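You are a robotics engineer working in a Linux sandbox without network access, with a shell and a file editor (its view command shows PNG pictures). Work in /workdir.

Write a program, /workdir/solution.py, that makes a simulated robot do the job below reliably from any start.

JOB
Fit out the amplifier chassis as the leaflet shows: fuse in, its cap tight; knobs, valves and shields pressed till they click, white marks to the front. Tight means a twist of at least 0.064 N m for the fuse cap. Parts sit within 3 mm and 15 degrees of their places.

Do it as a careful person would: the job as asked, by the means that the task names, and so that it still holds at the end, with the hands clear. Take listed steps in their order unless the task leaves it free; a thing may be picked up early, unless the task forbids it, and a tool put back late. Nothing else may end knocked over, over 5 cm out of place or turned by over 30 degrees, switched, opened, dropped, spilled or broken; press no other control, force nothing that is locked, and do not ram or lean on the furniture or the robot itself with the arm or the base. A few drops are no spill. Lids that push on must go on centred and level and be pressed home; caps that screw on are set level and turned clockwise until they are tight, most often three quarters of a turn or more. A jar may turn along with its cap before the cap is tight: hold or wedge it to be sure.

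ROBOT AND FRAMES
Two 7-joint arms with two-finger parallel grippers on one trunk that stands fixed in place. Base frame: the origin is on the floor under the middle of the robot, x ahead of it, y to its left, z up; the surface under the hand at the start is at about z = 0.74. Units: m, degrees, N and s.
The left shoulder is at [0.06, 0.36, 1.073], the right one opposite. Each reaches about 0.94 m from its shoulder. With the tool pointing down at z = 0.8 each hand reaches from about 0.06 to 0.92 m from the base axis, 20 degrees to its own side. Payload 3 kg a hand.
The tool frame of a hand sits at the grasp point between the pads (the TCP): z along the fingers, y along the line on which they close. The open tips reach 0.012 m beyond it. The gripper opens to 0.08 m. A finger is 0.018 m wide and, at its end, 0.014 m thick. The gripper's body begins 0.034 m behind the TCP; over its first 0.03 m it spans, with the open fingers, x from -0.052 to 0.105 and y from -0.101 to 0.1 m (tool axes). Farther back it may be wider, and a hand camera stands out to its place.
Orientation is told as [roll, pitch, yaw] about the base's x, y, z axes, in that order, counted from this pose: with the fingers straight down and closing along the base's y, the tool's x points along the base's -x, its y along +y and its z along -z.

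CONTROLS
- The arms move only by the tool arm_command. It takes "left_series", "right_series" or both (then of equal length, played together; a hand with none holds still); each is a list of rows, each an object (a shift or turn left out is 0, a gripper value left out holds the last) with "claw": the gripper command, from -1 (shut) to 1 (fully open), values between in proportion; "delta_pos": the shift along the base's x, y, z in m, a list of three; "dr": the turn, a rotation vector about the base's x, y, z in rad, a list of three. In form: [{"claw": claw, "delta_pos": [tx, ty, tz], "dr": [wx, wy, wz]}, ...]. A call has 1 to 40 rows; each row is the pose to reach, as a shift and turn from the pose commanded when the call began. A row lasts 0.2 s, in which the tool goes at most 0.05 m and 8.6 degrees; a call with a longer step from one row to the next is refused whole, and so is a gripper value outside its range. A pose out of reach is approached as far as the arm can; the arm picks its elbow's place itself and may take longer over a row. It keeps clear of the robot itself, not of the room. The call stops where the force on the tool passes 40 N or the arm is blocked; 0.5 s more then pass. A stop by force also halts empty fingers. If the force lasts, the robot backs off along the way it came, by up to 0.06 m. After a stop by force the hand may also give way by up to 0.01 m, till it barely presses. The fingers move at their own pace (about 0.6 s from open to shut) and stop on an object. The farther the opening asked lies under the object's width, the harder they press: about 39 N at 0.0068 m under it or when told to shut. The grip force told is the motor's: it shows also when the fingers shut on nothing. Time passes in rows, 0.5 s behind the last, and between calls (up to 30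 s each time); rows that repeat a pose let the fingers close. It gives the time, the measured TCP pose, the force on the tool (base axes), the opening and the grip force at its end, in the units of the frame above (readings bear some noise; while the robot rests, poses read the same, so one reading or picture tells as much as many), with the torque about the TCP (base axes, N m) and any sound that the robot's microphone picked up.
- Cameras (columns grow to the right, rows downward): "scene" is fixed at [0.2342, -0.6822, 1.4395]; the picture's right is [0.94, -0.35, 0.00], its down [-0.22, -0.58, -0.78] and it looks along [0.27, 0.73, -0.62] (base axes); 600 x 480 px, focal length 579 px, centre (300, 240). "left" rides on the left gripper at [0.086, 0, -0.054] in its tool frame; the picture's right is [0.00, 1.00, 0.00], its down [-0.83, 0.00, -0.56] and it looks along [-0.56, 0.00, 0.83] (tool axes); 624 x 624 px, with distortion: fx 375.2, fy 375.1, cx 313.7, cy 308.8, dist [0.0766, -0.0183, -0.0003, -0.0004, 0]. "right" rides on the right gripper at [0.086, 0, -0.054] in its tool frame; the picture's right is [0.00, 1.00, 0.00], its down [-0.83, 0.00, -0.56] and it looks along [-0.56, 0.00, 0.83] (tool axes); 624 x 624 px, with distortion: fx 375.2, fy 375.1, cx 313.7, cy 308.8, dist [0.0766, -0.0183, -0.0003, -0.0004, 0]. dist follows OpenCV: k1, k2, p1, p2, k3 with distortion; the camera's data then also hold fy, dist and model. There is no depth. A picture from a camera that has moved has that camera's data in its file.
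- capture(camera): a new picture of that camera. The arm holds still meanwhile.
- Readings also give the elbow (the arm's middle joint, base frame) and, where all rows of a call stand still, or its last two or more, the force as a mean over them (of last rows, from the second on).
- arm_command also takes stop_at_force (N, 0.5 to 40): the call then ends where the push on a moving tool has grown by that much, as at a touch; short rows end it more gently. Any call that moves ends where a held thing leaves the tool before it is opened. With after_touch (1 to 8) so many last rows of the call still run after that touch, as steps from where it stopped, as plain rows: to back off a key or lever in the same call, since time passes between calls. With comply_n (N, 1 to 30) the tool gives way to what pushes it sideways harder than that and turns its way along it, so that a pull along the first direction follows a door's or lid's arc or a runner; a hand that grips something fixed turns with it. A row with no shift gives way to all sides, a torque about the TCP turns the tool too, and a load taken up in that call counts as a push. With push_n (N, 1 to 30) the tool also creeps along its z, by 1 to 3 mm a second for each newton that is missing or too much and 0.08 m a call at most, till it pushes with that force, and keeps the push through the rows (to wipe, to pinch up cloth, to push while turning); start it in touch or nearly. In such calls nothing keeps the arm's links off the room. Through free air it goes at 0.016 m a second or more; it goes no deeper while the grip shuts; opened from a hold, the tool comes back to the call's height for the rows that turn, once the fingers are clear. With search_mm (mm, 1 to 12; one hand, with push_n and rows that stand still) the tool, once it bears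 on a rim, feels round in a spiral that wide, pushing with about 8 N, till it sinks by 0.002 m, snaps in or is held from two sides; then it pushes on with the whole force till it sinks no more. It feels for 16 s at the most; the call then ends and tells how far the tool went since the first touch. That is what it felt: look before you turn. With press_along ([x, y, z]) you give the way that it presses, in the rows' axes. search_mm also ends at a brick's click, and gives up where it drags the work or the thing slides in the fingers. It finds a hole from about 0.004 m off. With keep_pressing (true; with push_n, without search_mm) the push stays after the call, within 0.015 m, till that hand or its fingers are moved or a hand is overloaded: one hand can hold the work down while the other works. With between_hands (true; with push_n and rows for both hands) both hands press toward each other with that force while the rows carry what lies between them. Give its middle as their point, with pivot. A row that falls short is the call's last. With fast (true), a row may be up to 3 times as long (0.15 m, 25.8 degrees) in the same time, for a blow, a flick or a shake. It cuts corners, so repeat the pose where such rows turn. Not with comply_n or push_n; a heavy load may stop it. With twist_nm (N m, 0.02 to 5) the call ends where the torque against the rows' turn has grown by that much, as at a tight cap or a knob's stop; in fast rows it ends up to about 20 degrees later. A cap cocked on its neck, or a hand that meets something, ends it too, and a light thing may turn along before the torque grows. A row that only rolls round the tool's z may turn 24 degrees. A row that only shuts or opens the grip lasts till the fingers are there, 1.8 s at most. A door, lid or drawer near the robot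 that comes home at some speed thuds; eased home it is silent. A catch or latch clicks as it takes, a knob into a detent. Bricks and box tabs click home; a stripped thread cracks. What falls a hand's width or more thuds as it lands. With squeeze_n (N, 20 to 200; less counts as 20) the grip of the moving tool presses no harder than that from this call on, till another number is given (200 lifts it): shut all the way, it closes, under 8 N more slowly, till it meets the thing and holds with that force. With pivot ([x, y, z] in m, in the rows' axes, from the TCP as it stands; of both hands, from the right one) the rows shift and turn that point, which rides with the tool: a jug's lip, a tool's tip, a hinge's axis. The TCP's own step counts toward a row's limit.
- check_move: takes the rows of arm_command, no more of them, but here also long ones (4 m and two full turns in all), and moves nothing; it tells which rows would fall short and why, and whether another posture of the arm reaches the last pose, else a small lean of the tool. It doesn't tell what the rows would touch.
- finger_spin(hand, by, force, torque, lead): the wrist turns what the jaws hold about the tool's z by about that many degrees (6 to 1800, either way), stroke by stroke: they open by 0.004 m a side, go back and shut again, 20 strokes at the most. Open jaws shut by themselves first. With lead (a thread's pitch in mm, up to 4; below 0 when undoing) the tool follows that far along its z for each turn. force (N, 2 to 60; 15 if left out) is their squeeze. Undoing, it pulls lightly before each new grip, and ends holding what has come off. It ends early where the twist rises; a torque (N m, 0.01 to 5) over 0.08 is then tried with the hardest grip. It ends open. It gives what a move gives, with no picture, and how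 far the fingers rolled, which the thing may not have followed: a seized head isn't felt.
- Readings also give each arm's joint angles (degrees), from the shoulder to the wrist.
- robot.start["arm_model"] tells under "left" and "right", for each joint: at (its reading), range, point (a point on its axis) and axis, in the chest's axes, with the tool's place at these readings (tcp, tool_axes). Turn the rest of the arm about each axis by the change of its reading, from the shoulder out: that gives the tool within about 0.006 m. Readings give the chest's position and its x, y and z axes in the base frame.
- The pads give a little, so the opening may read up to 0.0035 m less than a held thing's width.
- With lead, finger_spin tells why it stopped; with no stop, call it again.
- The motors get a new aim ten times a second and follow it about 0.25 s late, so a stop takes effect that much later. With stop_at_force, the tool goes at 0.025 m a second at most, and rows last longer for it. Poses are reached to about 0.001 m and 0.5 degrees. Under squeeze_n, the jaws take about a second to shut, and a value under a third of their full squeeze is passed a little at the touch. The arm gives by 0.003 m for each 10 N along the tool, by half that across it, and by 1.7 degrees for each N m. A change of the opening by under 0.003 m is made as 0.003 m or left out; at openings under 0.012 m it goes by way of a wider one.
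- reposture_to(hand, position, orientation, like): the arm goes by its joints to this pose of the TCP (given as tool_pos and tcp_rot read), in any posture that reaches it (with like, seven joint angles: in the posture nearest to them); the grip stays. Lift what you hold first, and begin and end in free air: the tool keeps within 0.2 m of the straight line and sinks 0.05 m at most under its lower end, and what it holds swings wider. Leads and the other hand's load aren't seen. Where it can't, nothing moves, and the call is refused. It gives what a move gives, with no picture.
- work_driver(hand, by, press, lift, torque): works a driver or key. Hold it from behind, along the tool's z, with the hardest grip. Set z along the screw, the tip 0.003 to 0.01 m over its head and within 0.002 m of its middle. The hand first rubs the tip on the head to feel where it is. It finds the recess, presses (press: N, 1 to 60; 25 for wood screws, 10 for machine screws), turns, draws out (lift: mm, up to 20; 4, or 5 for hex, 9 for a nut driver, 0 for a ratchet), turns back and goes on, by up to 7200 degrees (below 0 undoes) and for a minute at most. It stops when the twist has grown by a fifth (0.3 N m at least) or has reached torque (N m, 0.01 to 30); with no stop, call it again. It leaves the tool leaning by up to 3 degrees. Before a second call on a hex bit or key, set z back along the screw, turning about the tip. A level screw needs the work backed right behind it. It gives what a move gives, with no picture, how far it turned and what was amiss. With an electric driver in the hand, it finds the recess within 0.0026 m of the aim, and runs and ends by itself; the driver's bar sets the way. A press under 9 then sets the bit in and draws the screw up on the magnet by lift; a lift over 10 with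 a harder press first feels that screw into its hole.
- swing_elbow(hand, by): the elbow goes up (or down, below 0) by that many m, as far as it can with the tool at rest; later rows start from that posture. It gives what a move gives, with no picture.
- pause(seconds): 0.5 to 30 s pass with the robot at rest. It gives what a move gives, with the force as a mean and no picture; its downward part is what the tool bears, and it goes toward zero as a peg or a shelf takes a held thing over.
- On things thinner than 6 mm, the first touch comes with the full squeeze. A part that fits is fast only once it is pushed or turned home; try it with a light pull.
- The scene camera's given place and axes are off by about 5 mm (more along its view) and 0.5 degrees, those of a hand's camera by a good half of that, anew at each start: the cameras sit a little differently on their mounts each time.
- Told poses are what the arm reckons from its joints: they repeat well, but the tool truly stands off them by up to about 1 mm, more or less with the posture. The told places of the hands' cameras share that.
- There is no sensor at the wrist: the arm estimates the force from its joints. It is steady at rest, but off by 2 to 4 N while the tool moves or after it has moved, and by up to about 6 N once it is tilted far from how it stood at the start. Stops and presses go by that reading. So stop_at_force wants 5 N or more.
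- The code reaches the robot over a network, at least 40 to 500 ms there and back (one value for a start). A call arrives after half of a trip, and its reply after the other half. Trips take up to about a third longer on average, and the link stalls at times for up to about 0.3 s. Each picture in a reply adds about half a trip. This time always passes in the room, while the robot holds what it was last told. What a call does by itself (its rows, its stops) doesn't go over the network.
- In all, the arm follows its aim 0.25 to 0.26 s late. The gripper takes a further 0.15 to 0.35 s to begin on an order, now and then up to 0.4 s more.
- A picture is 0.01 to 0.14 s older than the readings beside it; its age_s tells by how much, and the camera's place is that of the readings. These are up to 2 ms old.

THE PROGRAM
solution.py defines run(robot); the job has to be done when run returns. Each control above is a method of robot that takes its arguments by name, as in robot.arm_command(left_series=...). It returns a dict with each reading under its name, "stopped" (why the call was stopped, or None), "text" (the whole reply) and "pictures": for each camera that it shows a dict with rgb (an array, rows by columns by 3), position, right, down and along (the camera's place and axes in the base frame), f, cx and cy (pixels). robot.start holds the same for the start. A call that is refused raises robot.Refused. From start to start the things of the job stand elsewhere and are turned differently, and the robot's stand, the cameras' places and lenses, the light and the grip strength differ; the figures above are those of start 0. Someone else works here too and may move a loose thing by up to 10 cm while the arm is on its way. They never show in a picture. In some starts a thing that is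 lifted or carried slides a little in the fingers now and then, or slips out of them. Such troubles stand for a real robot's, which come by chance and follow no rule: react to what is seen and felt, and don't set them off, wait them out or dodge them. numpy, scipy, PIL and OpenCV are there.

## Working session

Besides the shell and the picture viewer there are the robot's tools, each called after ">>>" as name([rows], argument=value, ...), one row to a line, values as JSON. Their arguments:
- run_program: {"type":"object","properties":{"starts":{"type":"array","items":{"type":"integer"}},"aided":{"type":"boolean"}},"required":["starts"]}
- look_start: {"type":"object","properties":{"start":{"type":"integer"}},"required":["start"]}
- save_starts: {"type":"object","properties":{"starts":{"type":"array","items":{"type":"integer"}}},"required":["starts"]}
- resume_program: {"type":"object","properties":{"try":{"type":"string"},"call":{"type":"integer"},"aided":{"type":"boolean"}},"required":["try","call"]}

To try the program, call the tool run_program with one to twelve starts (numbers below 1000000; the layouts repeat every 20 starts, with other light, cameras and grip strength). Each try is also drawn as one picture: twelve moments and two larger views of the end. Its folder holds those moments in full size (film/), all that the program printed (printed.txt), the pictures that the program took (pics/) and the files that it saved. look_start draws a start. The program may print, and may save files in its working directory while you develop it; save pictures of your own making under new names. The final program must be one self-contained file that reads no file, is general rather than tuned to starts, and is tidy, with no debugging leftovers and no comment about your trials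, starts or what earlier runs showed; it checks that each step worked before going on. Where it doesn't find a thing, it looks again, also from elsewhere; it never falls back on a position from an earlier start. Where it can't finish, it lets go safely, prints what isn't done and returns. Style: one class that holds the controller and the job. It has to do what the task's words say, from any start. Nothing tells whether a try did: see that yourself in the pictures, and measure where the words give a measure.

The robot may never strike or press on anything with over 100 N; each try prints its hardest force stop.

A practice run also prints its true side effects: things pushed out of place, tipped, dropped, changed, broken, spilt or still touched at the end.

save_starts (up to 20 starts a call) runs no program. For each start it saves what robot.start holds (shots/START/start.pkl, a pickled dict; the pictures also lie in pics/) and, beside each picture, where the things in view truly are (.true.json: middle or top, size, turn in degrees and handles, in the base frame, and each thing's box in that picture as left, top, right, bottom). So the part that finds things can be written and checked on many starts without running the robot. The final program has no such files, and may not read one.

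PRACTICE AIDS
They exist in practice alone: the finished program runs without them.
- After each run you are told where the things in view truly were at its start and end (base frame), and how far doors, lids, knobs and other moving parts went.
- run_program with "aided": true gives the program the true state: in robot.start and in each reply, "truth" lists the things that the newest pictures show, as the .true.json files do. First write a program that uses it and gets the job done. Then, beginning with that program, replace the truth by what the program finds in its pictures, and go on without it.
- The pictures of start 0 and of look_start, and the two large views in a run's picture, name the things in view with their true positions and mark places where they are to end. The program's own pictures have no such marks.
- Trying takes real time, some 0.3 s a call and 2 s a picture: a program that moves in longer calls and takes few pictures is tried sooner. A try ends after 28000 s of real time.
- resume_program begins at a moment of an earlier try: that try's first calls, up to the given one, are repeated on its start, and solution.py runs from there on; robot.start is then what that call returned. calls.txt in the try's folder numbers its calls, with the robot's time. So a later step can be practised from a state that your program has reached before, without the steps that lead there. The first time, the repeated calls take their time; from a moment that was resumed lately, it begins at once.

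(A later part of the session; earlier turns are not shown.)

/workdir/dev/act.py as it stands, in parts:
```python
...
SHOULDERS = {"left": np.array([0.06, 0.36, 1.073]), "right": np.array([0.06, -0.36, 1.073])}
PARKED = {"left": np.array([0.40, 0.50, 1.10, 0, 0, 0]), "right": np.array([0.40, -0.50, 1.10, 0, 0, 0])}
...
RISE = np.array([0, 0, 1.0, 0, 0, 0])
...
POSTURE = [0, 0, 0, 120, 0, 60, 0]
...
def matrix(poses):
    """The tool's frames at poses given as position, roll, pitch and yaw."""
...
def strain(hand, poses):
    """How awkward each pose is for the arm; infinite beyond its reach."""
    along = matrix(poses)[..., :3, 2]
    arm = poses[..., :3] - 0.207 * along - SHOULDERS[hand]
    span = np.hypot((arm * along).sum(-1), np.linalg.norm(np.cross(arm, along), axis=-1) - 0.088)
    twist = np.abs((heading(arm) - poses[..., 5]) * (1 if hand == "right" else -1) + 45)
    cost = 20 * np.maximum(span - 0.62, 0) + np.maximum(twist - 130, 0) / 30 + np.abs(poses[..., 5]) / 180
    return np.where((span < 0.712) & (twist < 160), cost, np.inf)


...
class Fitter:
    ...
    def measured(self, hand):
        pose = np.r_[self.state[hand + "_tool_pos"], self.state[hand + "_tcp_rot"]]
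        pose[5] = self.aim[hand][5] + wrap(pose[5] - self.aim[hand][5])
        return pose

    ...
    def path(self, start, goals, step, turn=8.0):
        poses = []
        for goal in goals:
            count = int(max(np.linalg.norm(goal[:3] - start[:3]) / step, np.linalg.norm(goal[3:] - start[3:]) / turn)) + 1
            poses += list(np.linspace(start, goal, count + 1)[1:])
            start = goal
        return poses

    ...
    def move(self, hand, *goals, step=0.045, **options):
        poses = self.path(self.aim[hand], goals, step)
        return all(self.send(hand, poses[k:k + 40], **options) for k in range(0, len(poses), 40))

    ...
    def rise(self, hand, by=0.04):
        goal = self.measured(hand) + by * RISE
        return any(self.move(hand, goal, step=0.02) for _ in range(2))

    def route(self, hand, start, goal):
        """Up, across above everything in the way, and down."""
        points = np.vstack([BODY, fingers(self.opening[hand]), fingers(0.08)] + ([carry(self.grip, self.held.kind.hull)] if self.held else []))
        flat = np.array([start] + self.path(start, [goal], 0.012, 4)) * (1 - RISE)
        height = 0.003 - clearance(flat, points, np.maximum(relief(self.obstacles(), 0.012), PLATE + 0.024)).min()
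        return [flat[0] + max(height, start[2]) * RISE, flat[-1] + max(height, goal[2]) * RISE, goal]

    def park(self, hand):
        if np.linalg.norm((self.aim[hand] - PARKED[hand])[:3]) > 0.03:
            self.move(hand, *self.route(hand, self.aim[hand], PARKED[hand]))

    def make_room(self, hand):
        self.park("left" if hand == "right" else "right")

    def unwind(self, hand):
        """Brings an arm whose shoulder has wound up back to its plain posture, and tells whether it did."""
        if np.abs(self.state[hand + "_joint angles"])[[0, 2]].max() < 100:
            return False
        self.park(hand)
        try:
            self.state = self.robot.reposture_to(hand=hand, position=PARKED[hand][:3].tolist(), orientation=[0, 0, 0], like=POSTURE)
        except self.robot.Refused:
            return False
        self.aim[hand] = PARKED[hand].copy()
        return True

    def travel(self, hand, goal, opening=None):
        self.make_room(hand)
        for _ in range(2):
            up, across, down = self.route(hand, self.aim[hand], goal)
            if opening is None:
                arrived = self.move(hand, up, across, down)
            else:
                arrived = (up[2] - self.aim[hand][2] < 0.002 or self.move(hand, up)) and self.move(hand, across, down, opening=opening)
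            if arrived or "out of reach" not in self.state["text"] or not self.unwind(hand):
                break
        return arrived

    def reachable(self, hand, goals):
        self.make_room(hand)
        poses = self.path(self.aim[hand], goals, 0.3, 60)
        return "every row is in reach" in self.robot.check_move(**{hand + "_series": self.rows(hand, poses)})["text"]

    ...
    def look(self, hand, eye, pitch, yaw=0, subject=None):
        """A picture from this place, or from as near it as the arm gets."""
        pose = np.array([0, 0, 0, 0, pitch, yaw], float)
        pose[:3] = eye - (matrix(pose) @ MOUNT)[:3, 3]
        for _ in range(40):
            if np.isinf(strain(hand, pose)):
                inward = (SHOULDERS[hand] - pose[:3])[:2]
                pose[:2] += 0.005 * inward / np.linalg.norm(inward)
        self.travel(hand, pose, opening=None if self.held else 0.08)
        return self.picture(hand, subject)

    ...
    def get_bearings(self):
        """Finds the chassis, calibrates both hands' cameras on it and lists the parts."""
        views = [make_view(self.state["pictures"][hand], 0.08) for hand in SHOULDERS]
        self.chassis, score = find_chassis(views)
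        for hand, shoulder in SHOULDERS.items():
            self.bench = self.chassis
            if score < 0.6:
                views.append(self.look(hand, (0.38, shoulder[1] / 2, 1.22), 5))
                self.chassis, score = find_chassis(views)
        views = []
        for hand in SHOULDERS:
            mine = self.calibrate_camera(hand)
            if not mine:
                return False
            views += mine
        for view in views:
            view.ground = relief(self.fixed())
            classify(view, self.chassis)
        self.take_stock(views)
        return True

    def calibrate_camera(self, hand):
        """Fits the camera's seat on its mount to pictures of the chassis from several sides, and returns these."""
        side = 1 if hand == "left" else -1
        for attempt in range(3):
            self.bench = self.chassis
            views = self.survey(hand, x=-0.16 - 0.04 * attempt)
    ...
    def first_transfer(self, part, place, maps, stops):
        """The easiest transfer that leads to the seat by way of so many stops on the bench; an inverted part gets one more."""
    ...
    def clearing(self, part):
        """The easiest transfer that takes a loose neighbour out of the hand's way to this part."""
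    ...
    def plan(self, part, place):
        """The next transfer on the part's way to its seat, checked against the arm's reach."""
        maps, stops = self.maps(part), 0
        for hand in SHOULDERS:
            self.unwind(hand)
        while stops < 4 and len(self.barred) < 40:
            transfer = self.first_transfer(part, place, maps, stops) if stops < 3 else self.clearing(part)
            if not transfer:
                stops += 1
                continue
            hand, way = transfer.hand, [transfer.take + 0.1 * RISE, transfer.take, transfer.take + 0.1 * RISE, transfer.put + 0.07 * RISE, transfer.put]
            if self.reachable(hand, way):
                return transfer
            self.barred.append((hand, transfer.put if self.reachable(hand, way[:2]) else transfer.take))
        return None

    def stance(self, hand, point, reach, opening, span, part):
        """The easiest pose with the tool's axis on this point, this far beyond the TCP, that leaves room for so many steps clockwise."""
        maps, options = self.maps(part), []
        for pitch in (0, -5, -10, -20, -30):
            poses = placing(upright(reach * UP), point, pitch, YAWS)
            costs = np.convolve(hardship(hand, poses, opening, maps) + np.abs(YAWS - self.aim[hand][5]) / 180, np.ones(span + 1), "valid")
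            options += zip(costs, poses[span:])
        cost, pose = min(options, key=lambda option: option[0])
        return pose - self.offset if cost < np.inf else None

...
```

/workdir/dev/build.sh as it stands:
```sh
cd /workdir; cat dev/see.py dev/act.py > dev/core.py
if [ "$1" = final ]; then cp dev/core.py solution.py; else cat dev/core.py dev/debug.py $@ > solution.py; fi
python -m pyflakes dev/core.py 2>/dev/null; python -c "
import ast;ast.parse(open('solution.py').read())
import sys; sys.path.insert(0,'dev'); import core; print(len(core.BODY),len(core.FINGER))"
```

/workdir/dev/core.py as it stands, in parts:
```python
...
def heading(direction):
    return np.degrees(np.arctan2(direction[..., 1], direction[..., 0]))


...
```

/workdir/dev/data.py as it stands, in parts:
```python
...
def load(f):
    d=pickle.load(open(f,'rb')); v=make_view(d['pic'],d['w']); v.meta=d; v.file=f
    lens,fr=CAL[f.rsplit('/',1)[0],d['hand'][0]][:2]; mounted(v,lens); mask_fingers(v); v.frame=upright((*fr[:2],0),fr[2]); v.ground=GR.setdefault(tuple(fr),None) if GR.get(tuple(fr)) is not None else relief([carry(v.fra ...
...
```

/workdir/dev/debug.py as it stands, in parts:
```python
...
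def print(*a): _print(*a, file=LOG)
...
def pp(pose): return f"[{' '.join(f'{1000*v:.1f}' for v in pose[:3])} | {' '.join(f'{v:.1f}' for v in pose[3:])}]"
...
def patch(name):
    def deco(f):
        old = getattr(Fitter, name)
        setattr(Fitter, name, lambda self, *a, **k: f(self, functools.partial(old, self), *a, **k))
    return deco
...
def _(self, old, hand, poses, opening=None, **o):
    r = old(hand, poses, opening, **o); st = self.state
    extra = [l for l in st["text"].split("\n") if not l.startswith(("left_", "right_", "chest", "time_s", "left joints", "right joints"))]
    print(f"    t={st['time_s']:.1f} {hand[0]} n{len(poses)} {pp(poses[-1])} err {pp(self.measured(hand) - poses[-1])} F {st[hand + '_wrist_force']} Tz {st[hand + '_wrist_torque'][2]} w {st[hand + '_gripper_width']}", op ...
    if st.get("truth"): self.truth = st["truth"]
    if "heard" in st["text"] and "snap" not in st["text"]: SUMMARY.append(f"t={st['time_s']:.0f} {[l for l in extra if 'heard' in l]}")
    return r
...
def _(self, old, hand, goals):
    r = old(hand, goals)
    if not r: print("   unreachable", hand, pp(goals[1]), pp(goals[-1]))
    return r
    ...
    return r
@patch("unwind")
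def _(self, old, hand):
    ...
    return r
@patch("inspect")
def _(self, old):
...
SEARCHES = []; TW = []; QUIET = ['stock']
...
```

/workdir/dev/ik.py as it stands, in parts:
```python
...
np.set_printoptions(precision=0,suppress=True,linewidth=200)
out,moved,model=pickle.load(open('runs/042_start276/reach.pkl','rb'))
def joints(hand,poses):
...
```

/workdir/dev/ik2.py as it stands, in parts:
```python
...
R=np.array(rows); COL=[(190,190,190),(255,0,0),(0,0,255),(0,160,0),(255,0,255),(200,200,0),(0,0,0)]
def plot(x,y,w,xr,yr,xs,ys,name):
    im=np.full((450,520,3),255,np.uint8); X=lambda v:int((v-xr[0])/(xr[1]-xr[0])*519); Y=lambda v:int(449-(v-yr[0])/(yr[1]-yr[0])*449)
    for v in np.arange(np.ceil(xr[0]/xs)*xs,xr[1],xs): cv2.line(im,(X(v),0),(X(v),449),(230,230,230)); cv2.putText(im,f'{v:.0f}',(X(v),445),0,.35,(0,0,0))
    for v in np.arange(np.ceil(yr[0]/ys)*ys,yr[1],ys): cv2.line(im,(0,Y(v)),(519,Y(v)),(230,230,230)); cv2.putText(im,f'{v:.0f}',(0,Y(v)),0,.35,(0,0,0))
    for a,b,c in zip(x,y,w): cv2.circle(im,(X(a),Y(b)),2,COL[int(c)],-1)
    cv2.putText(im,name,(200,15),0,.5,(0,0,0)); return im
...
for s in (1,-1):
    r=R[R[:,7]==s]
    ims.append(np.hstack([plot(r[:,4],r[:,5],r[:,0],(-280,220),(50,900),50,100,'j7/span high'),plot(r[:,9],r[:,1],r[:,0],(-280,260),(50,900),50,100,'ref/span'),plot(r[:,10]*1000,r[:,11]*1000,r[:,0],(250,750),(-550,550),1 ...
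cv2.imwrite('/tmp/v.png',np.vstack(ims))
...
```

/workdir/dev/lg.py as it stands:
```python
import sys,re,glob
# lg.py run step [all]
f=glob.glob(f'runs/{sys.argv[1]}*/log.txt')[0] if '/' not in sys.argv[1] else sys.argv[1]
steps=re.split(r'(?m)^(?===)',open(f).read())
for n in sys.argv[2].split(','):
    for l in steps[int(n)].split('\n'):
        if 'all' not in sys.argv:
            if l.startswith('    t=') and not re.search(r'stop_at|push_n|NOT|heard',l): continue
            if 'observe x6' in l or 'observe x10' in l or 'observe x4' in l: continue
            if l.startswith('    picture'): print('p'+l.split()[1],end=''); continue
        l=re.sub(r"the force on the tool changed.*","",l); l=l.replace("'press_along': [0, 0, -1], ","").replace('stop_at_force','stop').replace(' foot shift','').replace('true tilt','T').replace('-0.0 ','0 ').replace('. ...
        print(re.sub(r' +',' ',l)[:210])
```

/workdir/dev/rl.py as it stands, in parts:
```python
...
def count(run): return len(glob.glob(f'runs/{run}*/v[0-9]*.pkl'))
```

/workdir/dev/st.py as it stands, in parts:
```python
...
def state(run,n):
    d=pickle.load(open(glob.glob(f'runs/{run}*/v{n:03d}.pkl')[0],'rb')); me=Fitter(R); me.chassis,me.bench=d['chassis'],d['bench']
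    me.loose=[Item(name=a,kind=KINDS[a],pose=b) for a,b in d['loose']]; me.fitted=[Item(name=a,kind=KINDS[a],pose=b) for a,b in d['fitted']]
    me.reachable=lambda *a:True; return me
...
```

```bash
cd /workdir; sed -i 's/042_start276/043_start277/' dev/ik.py; python - <<'E'
s=open('dev/ik2.py').read()
s=s.replace("plot(r[:,10]*1000,r[:,11]*1000,r[:,0],(250,750),(-550,550),100,100,'x/y')","plot((r[:,3]*np.sin(np.radians(r[:,2])))[q],(r[:,3]*np.cos(np.radians(r[:,2])))[q],r[q,0],(-100,100),(-70,160),20,20,'side/down')").replace("    r=R[R[:,7]==s]\n","    r=R[R[:,7]==s]; q=np.isfinite(r[:,6])\n")
open('dev/ik2.py','w').write(s)
E
python dev/ik2.py; python - <<'E'
import sys; sys.path.insert(0,'dev')
from ik import *
for pose,ok,j,back,j2,re_ in moved:
    if not (ok and back) or np.abs(np.array(j2)[[2,4]]).max()>12 or abs(j[4])>110: print(pose*(1000,1000,1000,1,1,1),joints('left',pose),ok,np.array(j),back,np.array(j2), re_ if isinstance(re_,str) else '')
E
```

```text
1658 81 [1577    0    1   57   10    7    6] 275
[ 370.  383.  960.    0.   35. -123.] [199.  55.  38.  74.] True [ 40. -46. -36. 174. -74.  61. -64.] True [ 21. -43. -37. 145. -25.  73.   1.] 
[ 461.  423.  960.    0.   55. -165.] [296. 161.  17.   7.] True [  -3.  -18.   -8.  160. -163.   18.  -16.] True [-26. -34.   4. 147.   2.  67. -24.] 
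[ 306.  183.  960.    0.   35. -158.] [200.  52.  42.  70.] True [ 85. -48. -39. 174. -73.  66. -59.] True [ 37. -54. -48. 144. -37.  80.  11.] 
[363. 108. 960.   0. -57.  46.] [ 362.   57.   73. -144.] True [-23. -38.  85. 151. -23.  50. 119.] True [ 35. -52. -47. 144. -35.  79.  10.] 
[327. -71. 960.   0. -57.  -9.] [ 381.   92.   46. -137.] True [-16. -95. 100. 144.  84.  32.  20.] True [-58. -39.  31. 146.  20.  70. -41.] 
[ 474. -121.  960.    0.  -35.   96.] [ 668.   16.   98. -153.] True [-84. -79.  93.  68.  48. 110. 119.] True [-60. -40.  32. 146.  22.  71. -42.] 
[ 397. -119.  960.    0.  -57.  -40.] [ 455.  138.   19. -155.] True [-38. -63. 102. 130. 139.  20. -75.] True [-53. -38.  26. 146.  17.  69. -37.] 
[351.  13. 960.   0. -57. -29.] [ 323.  132.   26. -153.] True [-16. -83. 100. 156. 132.  29. -44.] True [-74. -48.  43. 145.  31.  76. -51.] 
[ 310.  122.  960.    0.  -35. -102.] [244. -56.  40. 113.] True [  13.  -30.   22.  167.   65.   48. -118.] True [-53. -38.  27. 146.  17.  70. -38.] 
[ 429. -188.  960.    0.  -57.   71.] [ 713.   38.  118. -134.] True [-86. -86.  95.  43.  31. 116. 109.] True [-49. -37.  23. 146.  15.  69. -35.] 
[424. 353. 960.   0. -35.  14.] [ 308.   33.    9. -142.] True [-23. -26.  51. 171.  78.  -4. -35.] True [-56. -39.  29. 146.  19.  70. -39.] 
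[387. 302. 960.   0. -57.  60.] [ 264.   66.   66. -142.] True [-30. -98. 101. 166.  58.  56.  56.] False [-41. -99.  83. 174.  79.  60.   8.] 
[ 469.  357.  960.    0.   55. -159.] [286. 130.  24.  28.] True [ -10.  -18.   12.  161. -135.   21.  -28.] True [-24. -34.   2. 146.   1.  67. -23.] 
[ 386.  234.  960.    0.   55. -148.] [239.  81.  52.  44.] True [ 25. -26.  14. 170. -79.  46. -46.] True [ -3. -35. -17. 146. -10.  68. -13.] 
[333.  -1. 960.   0. -57.  30.] [ 406.   60.   71. -141.] True [-24. -36.  94. 142. -28.  48. 119.] True [ 35. -51. -46. 144. -35.  79.   9.] 
[ 386.  203.  960.    0.   35. -197.] [322.  13.   8.  24.] True [ 29. -25. -20. 169. -96.   3. -95.] True [  0. -36. -20. 146. -12.  68. -11.] 
[360. 165. 960.   0. -35.   2.] [ 233.   67.   20. -101.] True [-15. -73.  85. 170.  84.  39.  -3.] True [-65. -43.  36. 146.  25.  72. -44.] 
[321. 138. 960.   0. -57.  50.] [ 331.   52.   76. -147.] False [-34. -99.  66. 174.  68.  71.  -2.] True [-72. -46.  41. 145.  29.  75. -48.] 
[450.  51. 960.   0. -35. 109.] [ 537.   15.   84. -159.] True [-69. -63.  96. 109.  34.  93. 119.] True [-40. -35.  15. 147.   9.  68. -31.] 
[364. 405. 960.   0. -35. -52.] [210. -52.  44. 113.] True [ -32.  -38.   12.  174.   59.   50. -116.] True [-63. -41.  35. 146.  24.  72. -43.] 
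```

View /tmp/v.png

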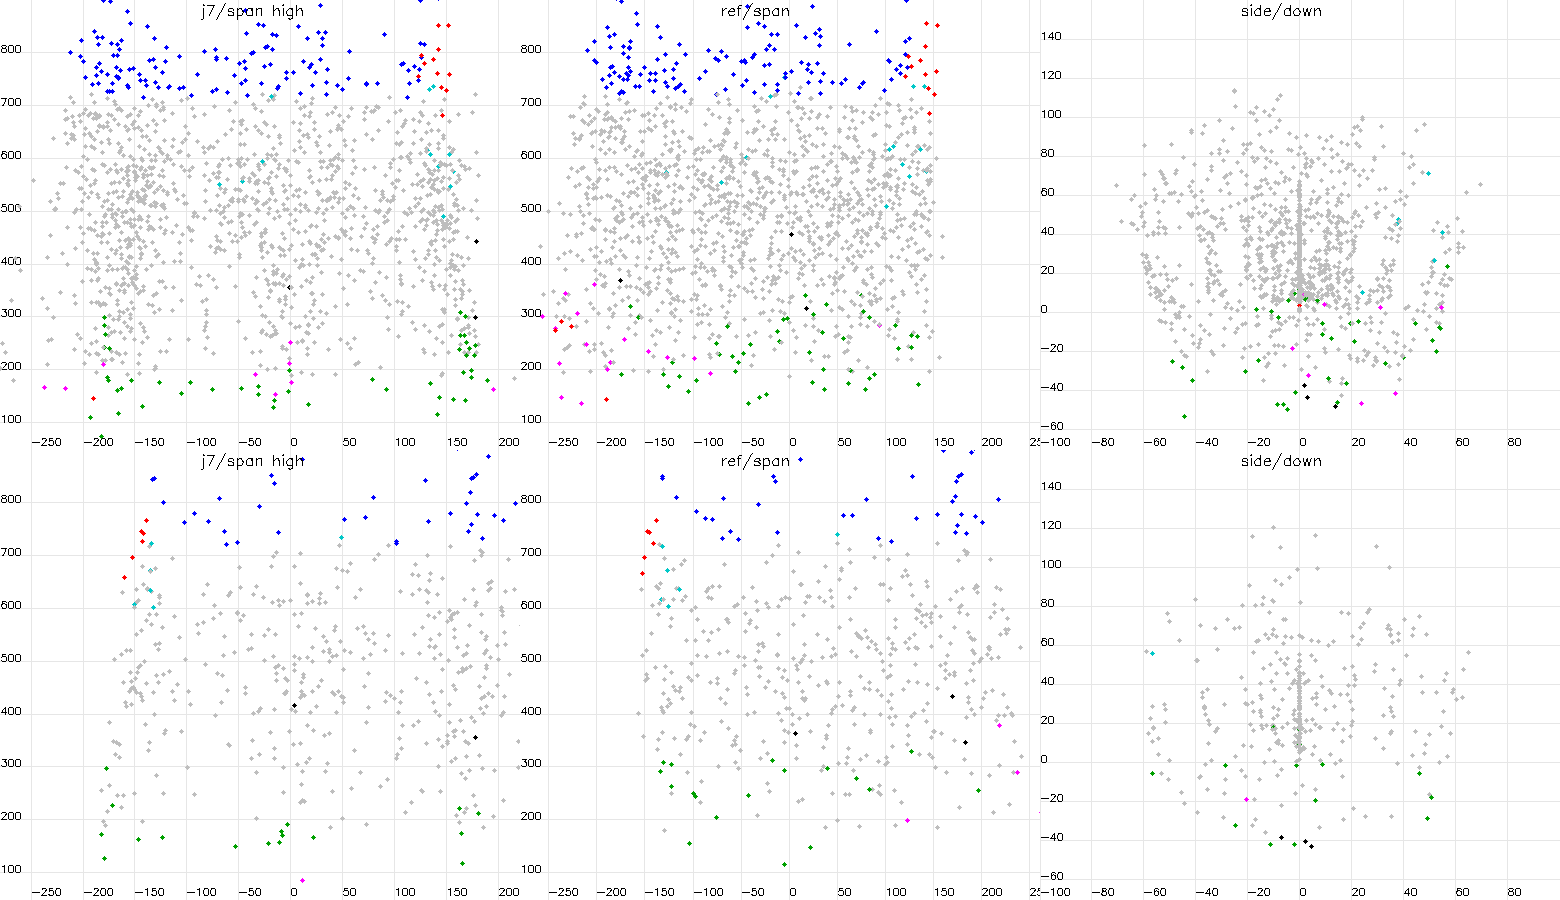

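```bash
cd /workdir; cat >> dev/ik2.py <<'E'
A=np.array([(p[:3]-0.207*matrix(p)[:3,2]-SHOULDERS[h])*(1000,1000 if h=='left' else -1000,1000) for h,p,_,_ in out]); D=np.linalg.norm(A[:,:2],axis=1)
q=fin
cv2.imwrite('/tmp/v.png',np.hstack([plot(A[q,0],A[q,1],R[q,0],(0,700),(-750,350),100,100,'flange x/y'),plot(D[q],R[q,8],R[q,0],(0,750),(-70,70),50,20,'D/pitch'),plot(D[q],(R[:,3]*np.cos(np.radians(R[:,2])))[q],R[q,0],(0,750),(-70,120),50,20,'D/down')]))
for a in range(50,500,25):
    m=q&(D>=a)&(D<a+25); print(a,m.sum(),(R[m,0]>0).sum(),end=' | ')
print()
for pose,ok,j,back,j2,re_ in moved:
    d=np.linalg.norm((pose[:3]-0.207*matrix(pose)[:3,2]-SHOULDERS['left'])[:2]); print(f"{1000*d:.0f}:{abs(j2[2]):.0f}",end=' ') if abs(j2[2])>8 or d<.3 else 0
E
python dev/ik2.py
```

```text
1658 81 [1577    0    1   57   10    7    6] 275
50 1 1 | 75 1 1 | 100 3 3 | 125 3 3 | 150 3 3 | 175 11 11 | 200 14 12 | 225 25 20 | 250 30 10 | 275 41 3 | 300 58 4 | 325 49 1 | 350 48 1 | 375 62 1 | 400 80 0 | 425 69 0 | 450 61 0 | 475 86 0 | 
257:37 238:4 587:12 259:48 314:12 419:47 284:0 416:31 735:32 420:26 449:9 298:43 301:27 778:23 252:29 317:83 310:9 258:2 283:17 275:10 464:46 245:20 270:36 386:41 601:15 270:35 
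```

View /tmp/v.png

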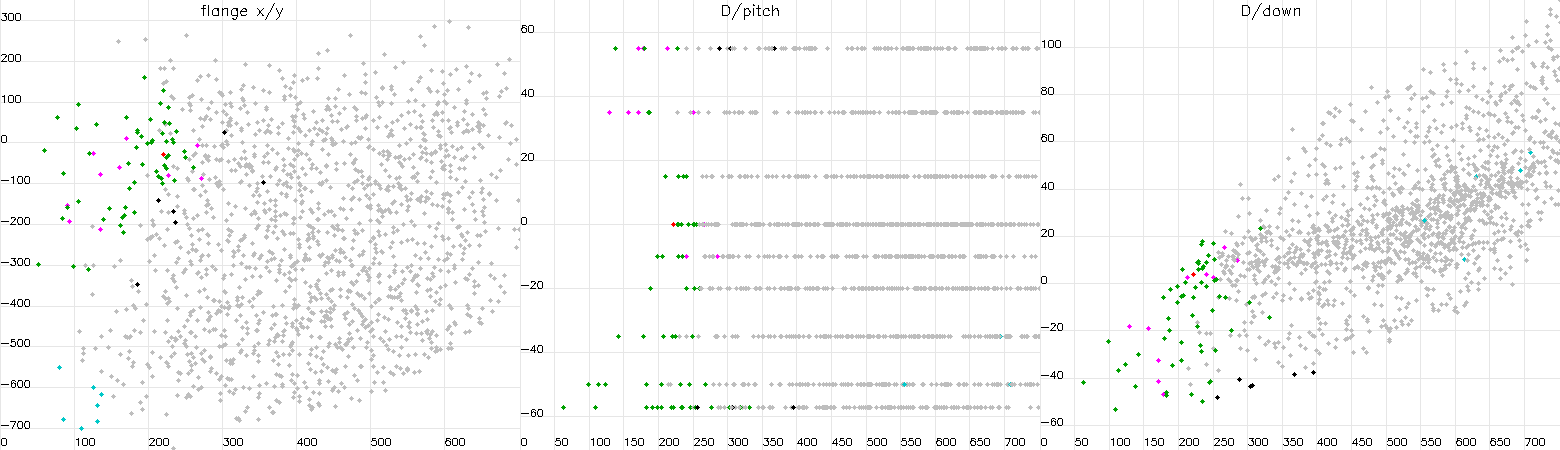

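```bash
cd /workdir; python dev/lg.py 040_start277 12 all | cut -c1-200 | sed -n 1,26p; python - <<'E'
import pickle,cv2,numpy as np
ims=[cv2.imdecode(pickle.load(open(f'runs/040_start277/v{n:03d}.pkl','rb'))['pic']['rgb'],1)[...,::-1] for n in (99,100,101)]
cv2.imwrite('/tmp/v.png',np.hstack(ims))
E
```

```text
== shield (-0.006, 0.11)
 plan 6.5s shield rel [-67.4 329.2 762.6] tilt 88.9 mark 153 | err [-0.9 0.3 -1.4] T 90 mark -28 left cost 8.7 standing final False [551.1 409.9 767.4 | 0 -35 -26.8] -> [478.5 263.3 803.1 | 0 53.9 40.
 t=775.6 l n8 [551.1 409.9 867.4 | 0 -35 -26.8] err [-0.9 0.6 -0.3 | 0.1 -0.1 -0.2] F [0.9, 0.2, 0.0] Tz 0.04 w 0.0422 0.0426 
 picture 98 offset [ 0.03 -0.6 -0.59]
 observe x1 q 0.55 shield rel [-66.3 327.7 762.6] tilt 90.7 mark 152 | err [ 0.1 -1.2 -1.4] T 90 mark -28
 t=779.2 l n7 [552.1 408.4 802.4 | 0 -35 -26.8] err [-0.7 -0.2 -0.1 | 0 -0.1 -0.2] F [1.9, 0.3, 1.3] Tz -0.11 w 0.0422 {'stop': 10} 
 picture 99 offset [-0.43 0.67 -0.49]
 observe x1 q 0.34 shield rel [-67.4 328.8 763.4] tilt 89.9 mark 152 | err [-1. -0.1 -0.6] T 90 mark -28
 observe x2 q 0.45 shield rel [-67.1 328.3 763.3] tilt 89.9 mark 152 | err [-0.6 -0.6 -0.7] T 90 mark -28
 t=781.8 l n5 [552 408.7 767.9 | 0 -35 -27.8] err [-0.1 0.6 -0.5 | 0.1 -0.1 0.3] F [2.1, 0.2, 1.7] Tz -0.13 w 0.0422 {'stop': 10} 
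 t=783.7 l n1 [552 408.7 767.9 | 0 -35 -27.8] err [-0.2 0.4 -0.5 | 0.1 -0.1 0.3] F [2.1, 0.4, 1.5] Tz -0.09 w 0.0277 0 
 picture 100 offset [-0.25 0.56 -0.68]
 took lens -0.01 lean 55.4 shield rel [-67.1 328.8 763.4] tilt 90.3 mark 153 | err [-0.7 0.9 0.4] T 90 mark -27
 t=788.5 l n19 [478.5 263.3 823.1 | 0 53.9 40.0] err [-0.7 -0.4 -0.7 | 0.2 0.1 0.1] F [1.1, 0.9, 0.4] Tz 0.05 w 0.0277 
 picture 101 offset [-0.88 0.43 -0.46]
 track q -0.12 [0.15 0. 0.21] lean 55.4->55.4 spin 0 shield rel [-165. 191.2 798.5] tilt 1.3 mark -138 | err [10.5 10.2 -1.5] T 26 mark -2
 t=789.7 l n1 [480.7 264 815.3 | 0 55.4 40.0] err [-0.8 -0.5 -0.3 | 0.4 0.1 0.2] F [1.9, 1.0, 0.7] Tz -0.16 w 0.0277 
 t=792 l n8 [480.7 264 801.3 | 0 55.4 40.0] err [0 0.1 3.3 | 0.3 0.1 0.2] F [3.3, 1.2, 1.5] Tz -0.17 w 0.0277 {'stop': 6} ["stopped in row 8 (left hand): 
 t=793.6 l n1 [480.7 264.1 804.6 | 0.3 55.5 40.2] err [0 0 0 | 0 0 0.0] F [3.1, 1.2, 1.2] Tz -0.17 w 0.0366 0.0366 
 t=794.8 l n3 [480.7 264.1 844.6 | 0.3 55.5 40.2] err [-0.2 -0.1 0.2 | 0 -0.1 0.0] F [2.3, 1.6, -1.4] Tz -0.18 w 0.0366 
 plan 3.5s shield rel [-162.7 192.2 779.5] tilt 0 mark -138 | err [-36.2 38.2 15.5] T 90 mark -146 left cost 1.3 standing final True [476.8 262.2 803 | 0 0 30.0] -> [633.5 180.1 856 | 0 0 30.0]
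 t=799.6 l n9 [476.8 262.2 903 | 0 0 30.0] err [-0.3 0.5 -0.3 | 0.1 0 -0.1] F [1.7, 1.1, -2.2] Tz -0.12 w 0.0426 0.0426 
 picture 102 offset [-0.69 0.05 -0.03]
 observe x1 q -0.61 shield rel [-155.9 188.4 779.5] tilt 0 mark -137 | err [-29.4 34.5 15.5] T 90 mark -146
 t=801.9 l n6 [549.6 400.4 975 | 0 15 -0.1] err [-0.3 0.5 -0.5 | -0.1 -0.1 -0.0] F [0.3, 0.6, -1.1] Tz -0.09 w 0.0795 0.08 
 picture 103 offset [-0.92 0.65 -0.45]
```

View /tmp/v.png

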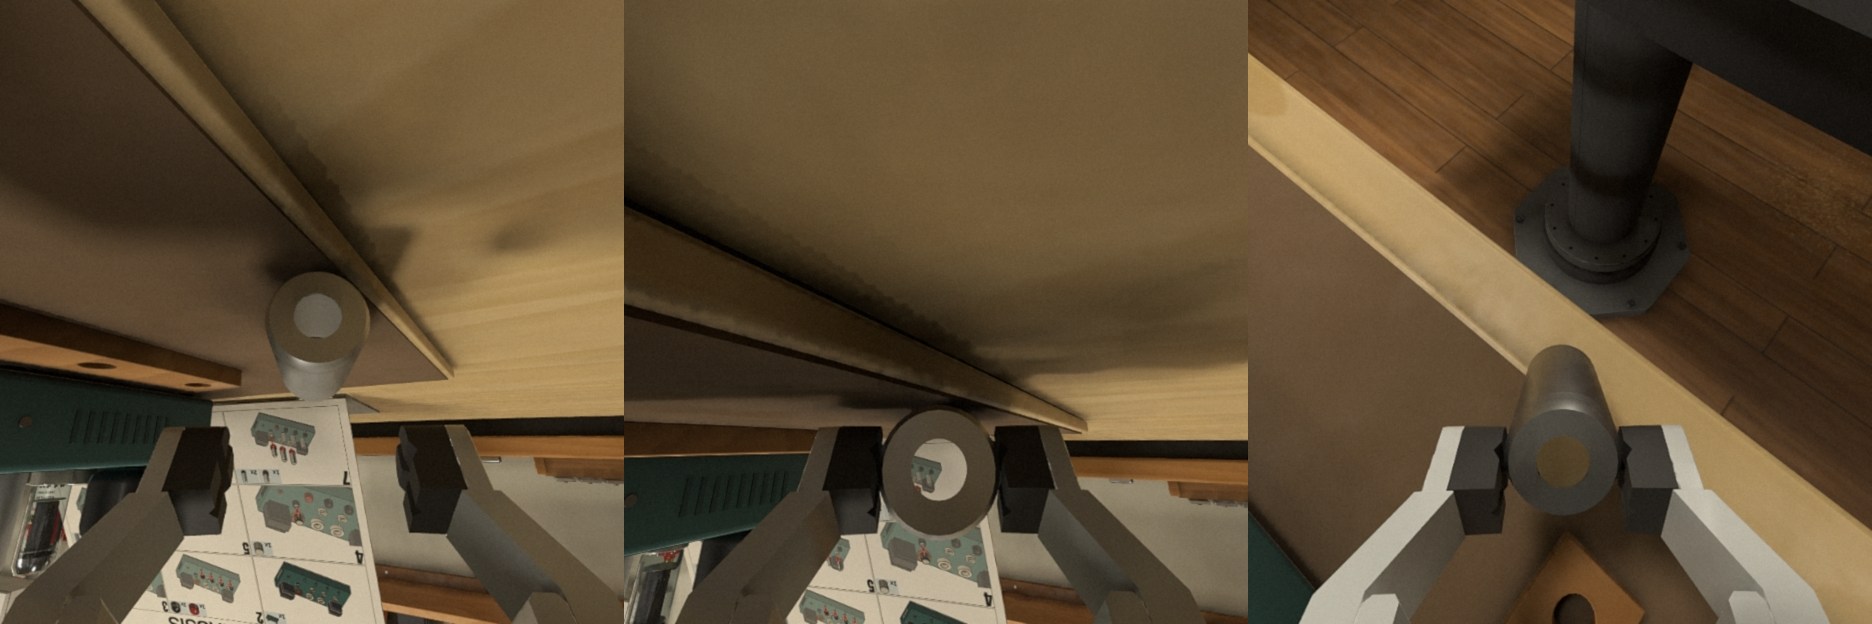

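```bash
cd /workdir; python - <<'E'
s=open('dev/act.py').read()
def rep(a,b):
    global s
    assert s.count(a)==1,a
    s=s.replace(a,b)
rep('''    twist = np.abs((heading(arm) - poses[..., 5]) * (1 if hand == "right" else -1) + 45)
    cost = 20 * np.maximum(span - 0.62, 0) + np.maximum(twist - 130, 0) / 30 + np.abs(poses[..., 5]) / 180
    return np.where((span < 0.712) & (twist < 160), cost, np.inf)
''','''    fold = np.linalg.norm(arm[..., :2], axis=-1)
    twist = np.abs((heading(arm) - poses[..., 5]) * (1 if hand == "right" else -1) + 45)
    cost = 20 * np.maximum(span - 0.62, 0) + 20 * np.maximum(0.33 - fold, 0) + np.maximum(twist - 130, 0) / 30 + np.abs(poses[..., 5]) / 180
    return np.where((span < 0.712) & (fold > 0.25) & (arm[..., 0] > 0.13) & (twist < 160), cost, np.inf)
''')
a=s.index("    def park(self, hand):"); b=s.index("    def travel(self")
s=s[:a]+'''    def park(self, hand):
        """Takes the hand out of the way and the arm back to its plain posture, from which it drifts; tells whether either had to move."""
        away = np.linalg.norm((self.aim[hand] - PARKED[hand])[:3]) > 0.03
        stuck = away and not self.move(hand, *self.route(hand, self.aim[hand], PARKED[hand]))
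        if stuck:
            self.rise(hand, 0.1)
        if not stuck and np.abs(self.state[hand + "_joint angles"])[[2, 4]].max() < 20:
            return away
        try:
            self.state = self.robot.reposture_to(hand=hand, position=PARKED[hand][:3].tolist(), orientation=[0, 0, 0], like=POSTURE)
        except self.robot.Refused:
            return False
        self.aim[hand] = PARKED[hand].copy()
        return True

    def make_room(self, hand):
        self.park("left" if hand == "right" else "right")

'''+s[b:]
rep('''or not self.unwind(hand):''','''or not self.park(hand):''')
rep('''                inward = (SHOULDERS[hand] - pose[:3])[:2]
                pose[:2] += 0.005 * inward / np.linalg.norm(inward)
''','''                easier = (SHOULDERS[hand] - pose[:3])[:2] + (0.45, 0)
                pose[:2] += 0.005 * easier / np.linalg.norm(easier)
''')
a=s.index("        maps, stops = self.maps(part), 0\n"); b=s.index("    def stance(self")
s=s[:a]+'''        for hand in SHOULDERS:
            if np.abs(self.state[hand + "_joint angles"])[[0, 2]].max() > 100:
                self.park(hand)
        maps = self.maps(part)
        for stops in range(4):
            for _ in range(8):
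                transfer = self.first_transfer(part, place, maps, stops) if stops < 3 else self.clearing(part)
                if not transfer:
                    break
                hand, way = transfer.hand, [transfer.take + 0.1 * RISE, transfer.take, transfer.take + 0.1 * RISE, transfer.put + 0.07 * RISE, transfer.put]
                if self.reachable(hand, way) or self.park(hand) and self.reachable(hand, way):
                    return transfer
                self.barred.append((hand, transfer.put if self.reachable(hand, way[:2]) else transfer.take))
        return None

'''+s[b:]
open('dev/act.py','w').write(s)
s=open('dev/debug.py').read()
a=s.index('@patch("unwind")'); b=s.index('@patch("inspect")')
s=s[:a]+'''@patch("park")
def _(self, old, hand):
    j = self.state[hand + "_joint angles"]; rp = self.robot.reposture_to; robot = self.robot
    class Spy:
        Refused = robot.Refused
        def __getattr__(_, n): return getattr(robot, n)
        def reposture_to(_, **k):
            print("   unwound", hand, j, self.state[hand + "_joint angles"], pp(self.measured(hand))); SEARCHES.append("U?"); r = rp(**k); SEARCHES[-1] = "U"; return r
    self.robot = Spy()
    try: return old(hand)
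    finally: self.robot = robot
'''+s[b:]
s=s.replace('''w {st[hand + '_gripper_width']}"''','''w {st[hand + '_gripper_width']} J{[round(v) for v in st[hand + '_joint angles']]}"''')
s=s.replace('''    if not r: print("   unreachable", hand, pp(goals[1]), pp(goals[-1]))''','''    if not r: print("   unreachable", hand, pp(goals[1]), pp(goals[-1])); SEARCHES.append("x")''')
open('dev/debug.py','w').write(s)
E
sh dev/build.sh; cat dev/te.py | head -40; grep -h "track q" runs/03[4-9]*/log.txt runs/040*/log.txt | awk '{k=$0; sub(/.*spin [-0-9.]+ /,"",k); sub(/ rel.*/,"",k); q[k]=q[k]" "$3} END{for(k in q) print k":"q[k]}' | python -c "
import sys,numpy as np
for l in sys.stdin:
    k,v=l.split(':'); v=np.sort(np.array(v.split(),float)); print(k,len(v),v[:8],np.median(v))"
```

```text
1125 168
import glob,re,sys,numpy as np
# per run and hand: error of 'took' poses (standing parts)
for f in sorted(glob.glob(f'runs/{sys.argv[1]}*/log.txt')):
    hand=None; E={'l':[],'r':[]}; cal=[]
    for l in open(f):
        m=re.match(r'    t=[\d.]+ ([lr]) ',l)
        if m: hand=m.group(1)
        if re.search(r'ticks.*\[.*\].*\[',l): cal.append(int(l.split()[1]))
        if l.startswith('   took') and 'err' in l: E[hand].append([float(x) for x in re.search(r'err \[(.*?)\]',l).group(1).split()])
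    print(f[5:17],cal,*[f"{h} n{len(e)} mean {np.mean(e,0)[:2].round(1)} max {np.abs(e).max(0)[:2].round(1)}" for h,e in E.items() if e])
small valve 121 [0.45 0.55 0.59 0.61 0.61 0.63 0.63 0.64] 0.81
red knob 41 [0.68 0.68 0.73 0.74 0.74 0.8  0.82 0.83] 1.0
rectifier 47 [0.4  0.41 0.46 0.49 0.52 0.52 0.55 0.59] 0.68
power valve 73 [0.38 0.54 0.57 0.58 0.59 0.61 0.65 0.66] 0.9
shield 130 [-0.12 -0.04 -0.    0.15  0.31  0.31  0.47  0.64] 1.2
fuse cap 55 [0.08 0.87 0.88 0.88 0.95 0.96 0.98 0.98] 1.21
fuse 47 [0.65 0.73 0.75 0.76 0.77 0.8  0.84 0.84] 0.96
black knob 136 [0.48 0.54 0.54 0.54 0.55 0.56 0.57 0.57] 0.84
```

```bash
cd /workdir; grep -B1 -A6 "track q 0.08" runs/03[4-9]*/log.txt runs/040*/log.txt | cut -c1-260; cat dev/rl.py; grep -l "track q" runs/*/log.txt | wc -l;  grep -E "track q (-|0\.[0-3])" runs/02[5-9]*/log.txt runs/03*/log.txt | cut -c1-230
```

```text
runs/038_start267/log.txt-    picture 42 offset [-0.74 -0.72  0.24]
runs/038_start267/log.txt:   track q 0.08 foot shift [-0.13  0.   -1.36] lean -0.1->-0.1 spin 0.0 fuse cap rel [ -5.8 -75.2 859.5] tilt 0.4 mark -0 | err [-12.9   1.3   3.5] true tilt 89 mark -95
runs/038_start267/log.txt-   ticks 5 shift [-0.1  -0.14] yaw 0.29 
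runs/038_start267/log.txt-    t=218.8 r n17 [632.7 -103.9 837.9 | 0.0 -0.1 0.0] err [1.6 -0.5 3.9 | 0.1 -0.4 -0.3] F [2.9, 0.0, 1.7] Tz 0.13 w 0.0227  {'stop_at_force': 6} ["stopped in row 17 (right hand): the force on the tool changed by as much as was asked;
runs/038_start267/log.txt-    t=220.4 r n5 [634.3 -104.4 841.8 | 0.1 -0.5 -0.3] err [0.5 0.7 -1.1 | 0.0 -0.1 0.0] F [6.6, 0.2, 6.2] Tz 0.12 w 0.0227  {'press_along': [0, 0, -1], 'push_n': 8}  
runs/038_start267/log.txt-    t=224.5 r n3 [634.8 -103.7 840.7 | 0.1 -0.6 -0.3] err [7.1 0.5 -16.4 | -0.3 0.3 -0.2] F [1.6, 0.0, 0.5] Tz 0.11 w 0.0227  {'press_along': [0, 0, -1], 'push_n': 10, 'search_mm': 5} ['the right tool went since the first touch: [0.00
runs/038_start267/log.txt-   entered True foot 802.4
runs/038_start267/log.txt-    t=226.0 r n1 [641.9 -103.2 824.3 | -0.2 -0.3 -0.5] err [0.0 0.0 0.0 | 0.0 0.0 0.0] F [1.6, -0.2, -0.4] Tz 0.11 w 0.0308 0.0307   
import sys,glob,pickle; sys.path.insert(0,'dev')
from core import *
from data import draw, sheet, NAMES
def rload(run,n):
    f=glob.glob(f'runs/{run}*/v{n:03d}.pkl')[0]; d=pickle.load(open(f,'rb')); d['pic']['rgb']=cv2.imdecode(d['pic']['rgb'],1)
    v=make_view(d['pic'],d['w']); mask_fingers(mounted(v,d['lens'])); v.meta=d
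    v.ground=relief([carry(d['bench'],s) for s in BENCH]+[carry(d['chassis'],s) for s in [CASE]+FITTINGS]); classify(v,d['chassis']); return v
def count(run): return len(glob.glob(f'runs/{run}*/v[0-9]*.pkl'))
74
runs/032_start232/log.txt:   track q 0.39 foot shift [-1.9   0.    7.38] lean 15.0->15.0 spin 0.0 fuse cap rel [ -5.6 -75.5 850.4] tilt 0.4 mark -170 | err [-1.2  1.1 -5.6] true tilt 90 mark -71
runs/032_start232/log.txt:   track q 0.36 foot shift [-0.06  0.   -0.01] lean 15.0->15.0 spin 0.0 fuse cap rel [-164.3   78.9  781.5] tilt 0.4 mark 120 | err [ 2.7 -0.2 -5.5] true tilt 91 mark -143
runs/032_start233/log.txt:   track q 0.38 foot shift [ 0.68  0.   -3.18] lean -0.1->-0.1 spin 0.5 rectifier rel [ 47.4 -51.4 872. ] tilt 0.4 mark 179 | err [ 1.1 -1.4 -0. ] true tilt 1 mark 178
runs/033_start232/log.txt:   track q 0.36 foot shift [0.17 0.   0.  ] lean -0.1->-0.1 spin 0.2 rectifier rel [-159.5    0.8  809.6] tilt 0.4 mark 147 | err [ 1.1  1.3 -0.4] true tilt 0 mark 145
runs/033_start233/log.txt:   track q 0.15 foot shift [-0.19  0.    0.14] lean -37.3->-37.3 spin -0.4 small valve rel [-160.     0.3  794.1] tilt 1.3 mark -171 | err [ 3.3  0.3 -1.9] true tilt 1 mark -170
runs/033_start238/log.txt:   track q 0.19 foot shift [-0.02  0.   -0.  ] lean -83.7->-83.7 spin 49.3 rectifier rel [-162.2  130.6  784.5] tilt 93.1 mark 140 | err [-4.4  2.3 -1.5] true tilt 97 mark 118
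runs/033_start238/log.txt:   track q 0.29 foot shift [ 0.3  -0.    0.31] lean 45.2->45.2 spin 13.5 rectifier rel [-160.2  263.3  809.9] tilt 1.4 mark -128 | err [ 0.7 -2.  -0.1] true tilt 2 mark -108
runs/038_start267/log.txt:   track q 0.08 foot shift [-0.13  0.   -1.36] lean -0.1->-0.1 spin 0.0 fuse cap rel [ -5.8 -75.2 859.5] tilt 0.4 mark -0 | err [-12.9   1.3   3.5] true tilt 89 mark -95
```

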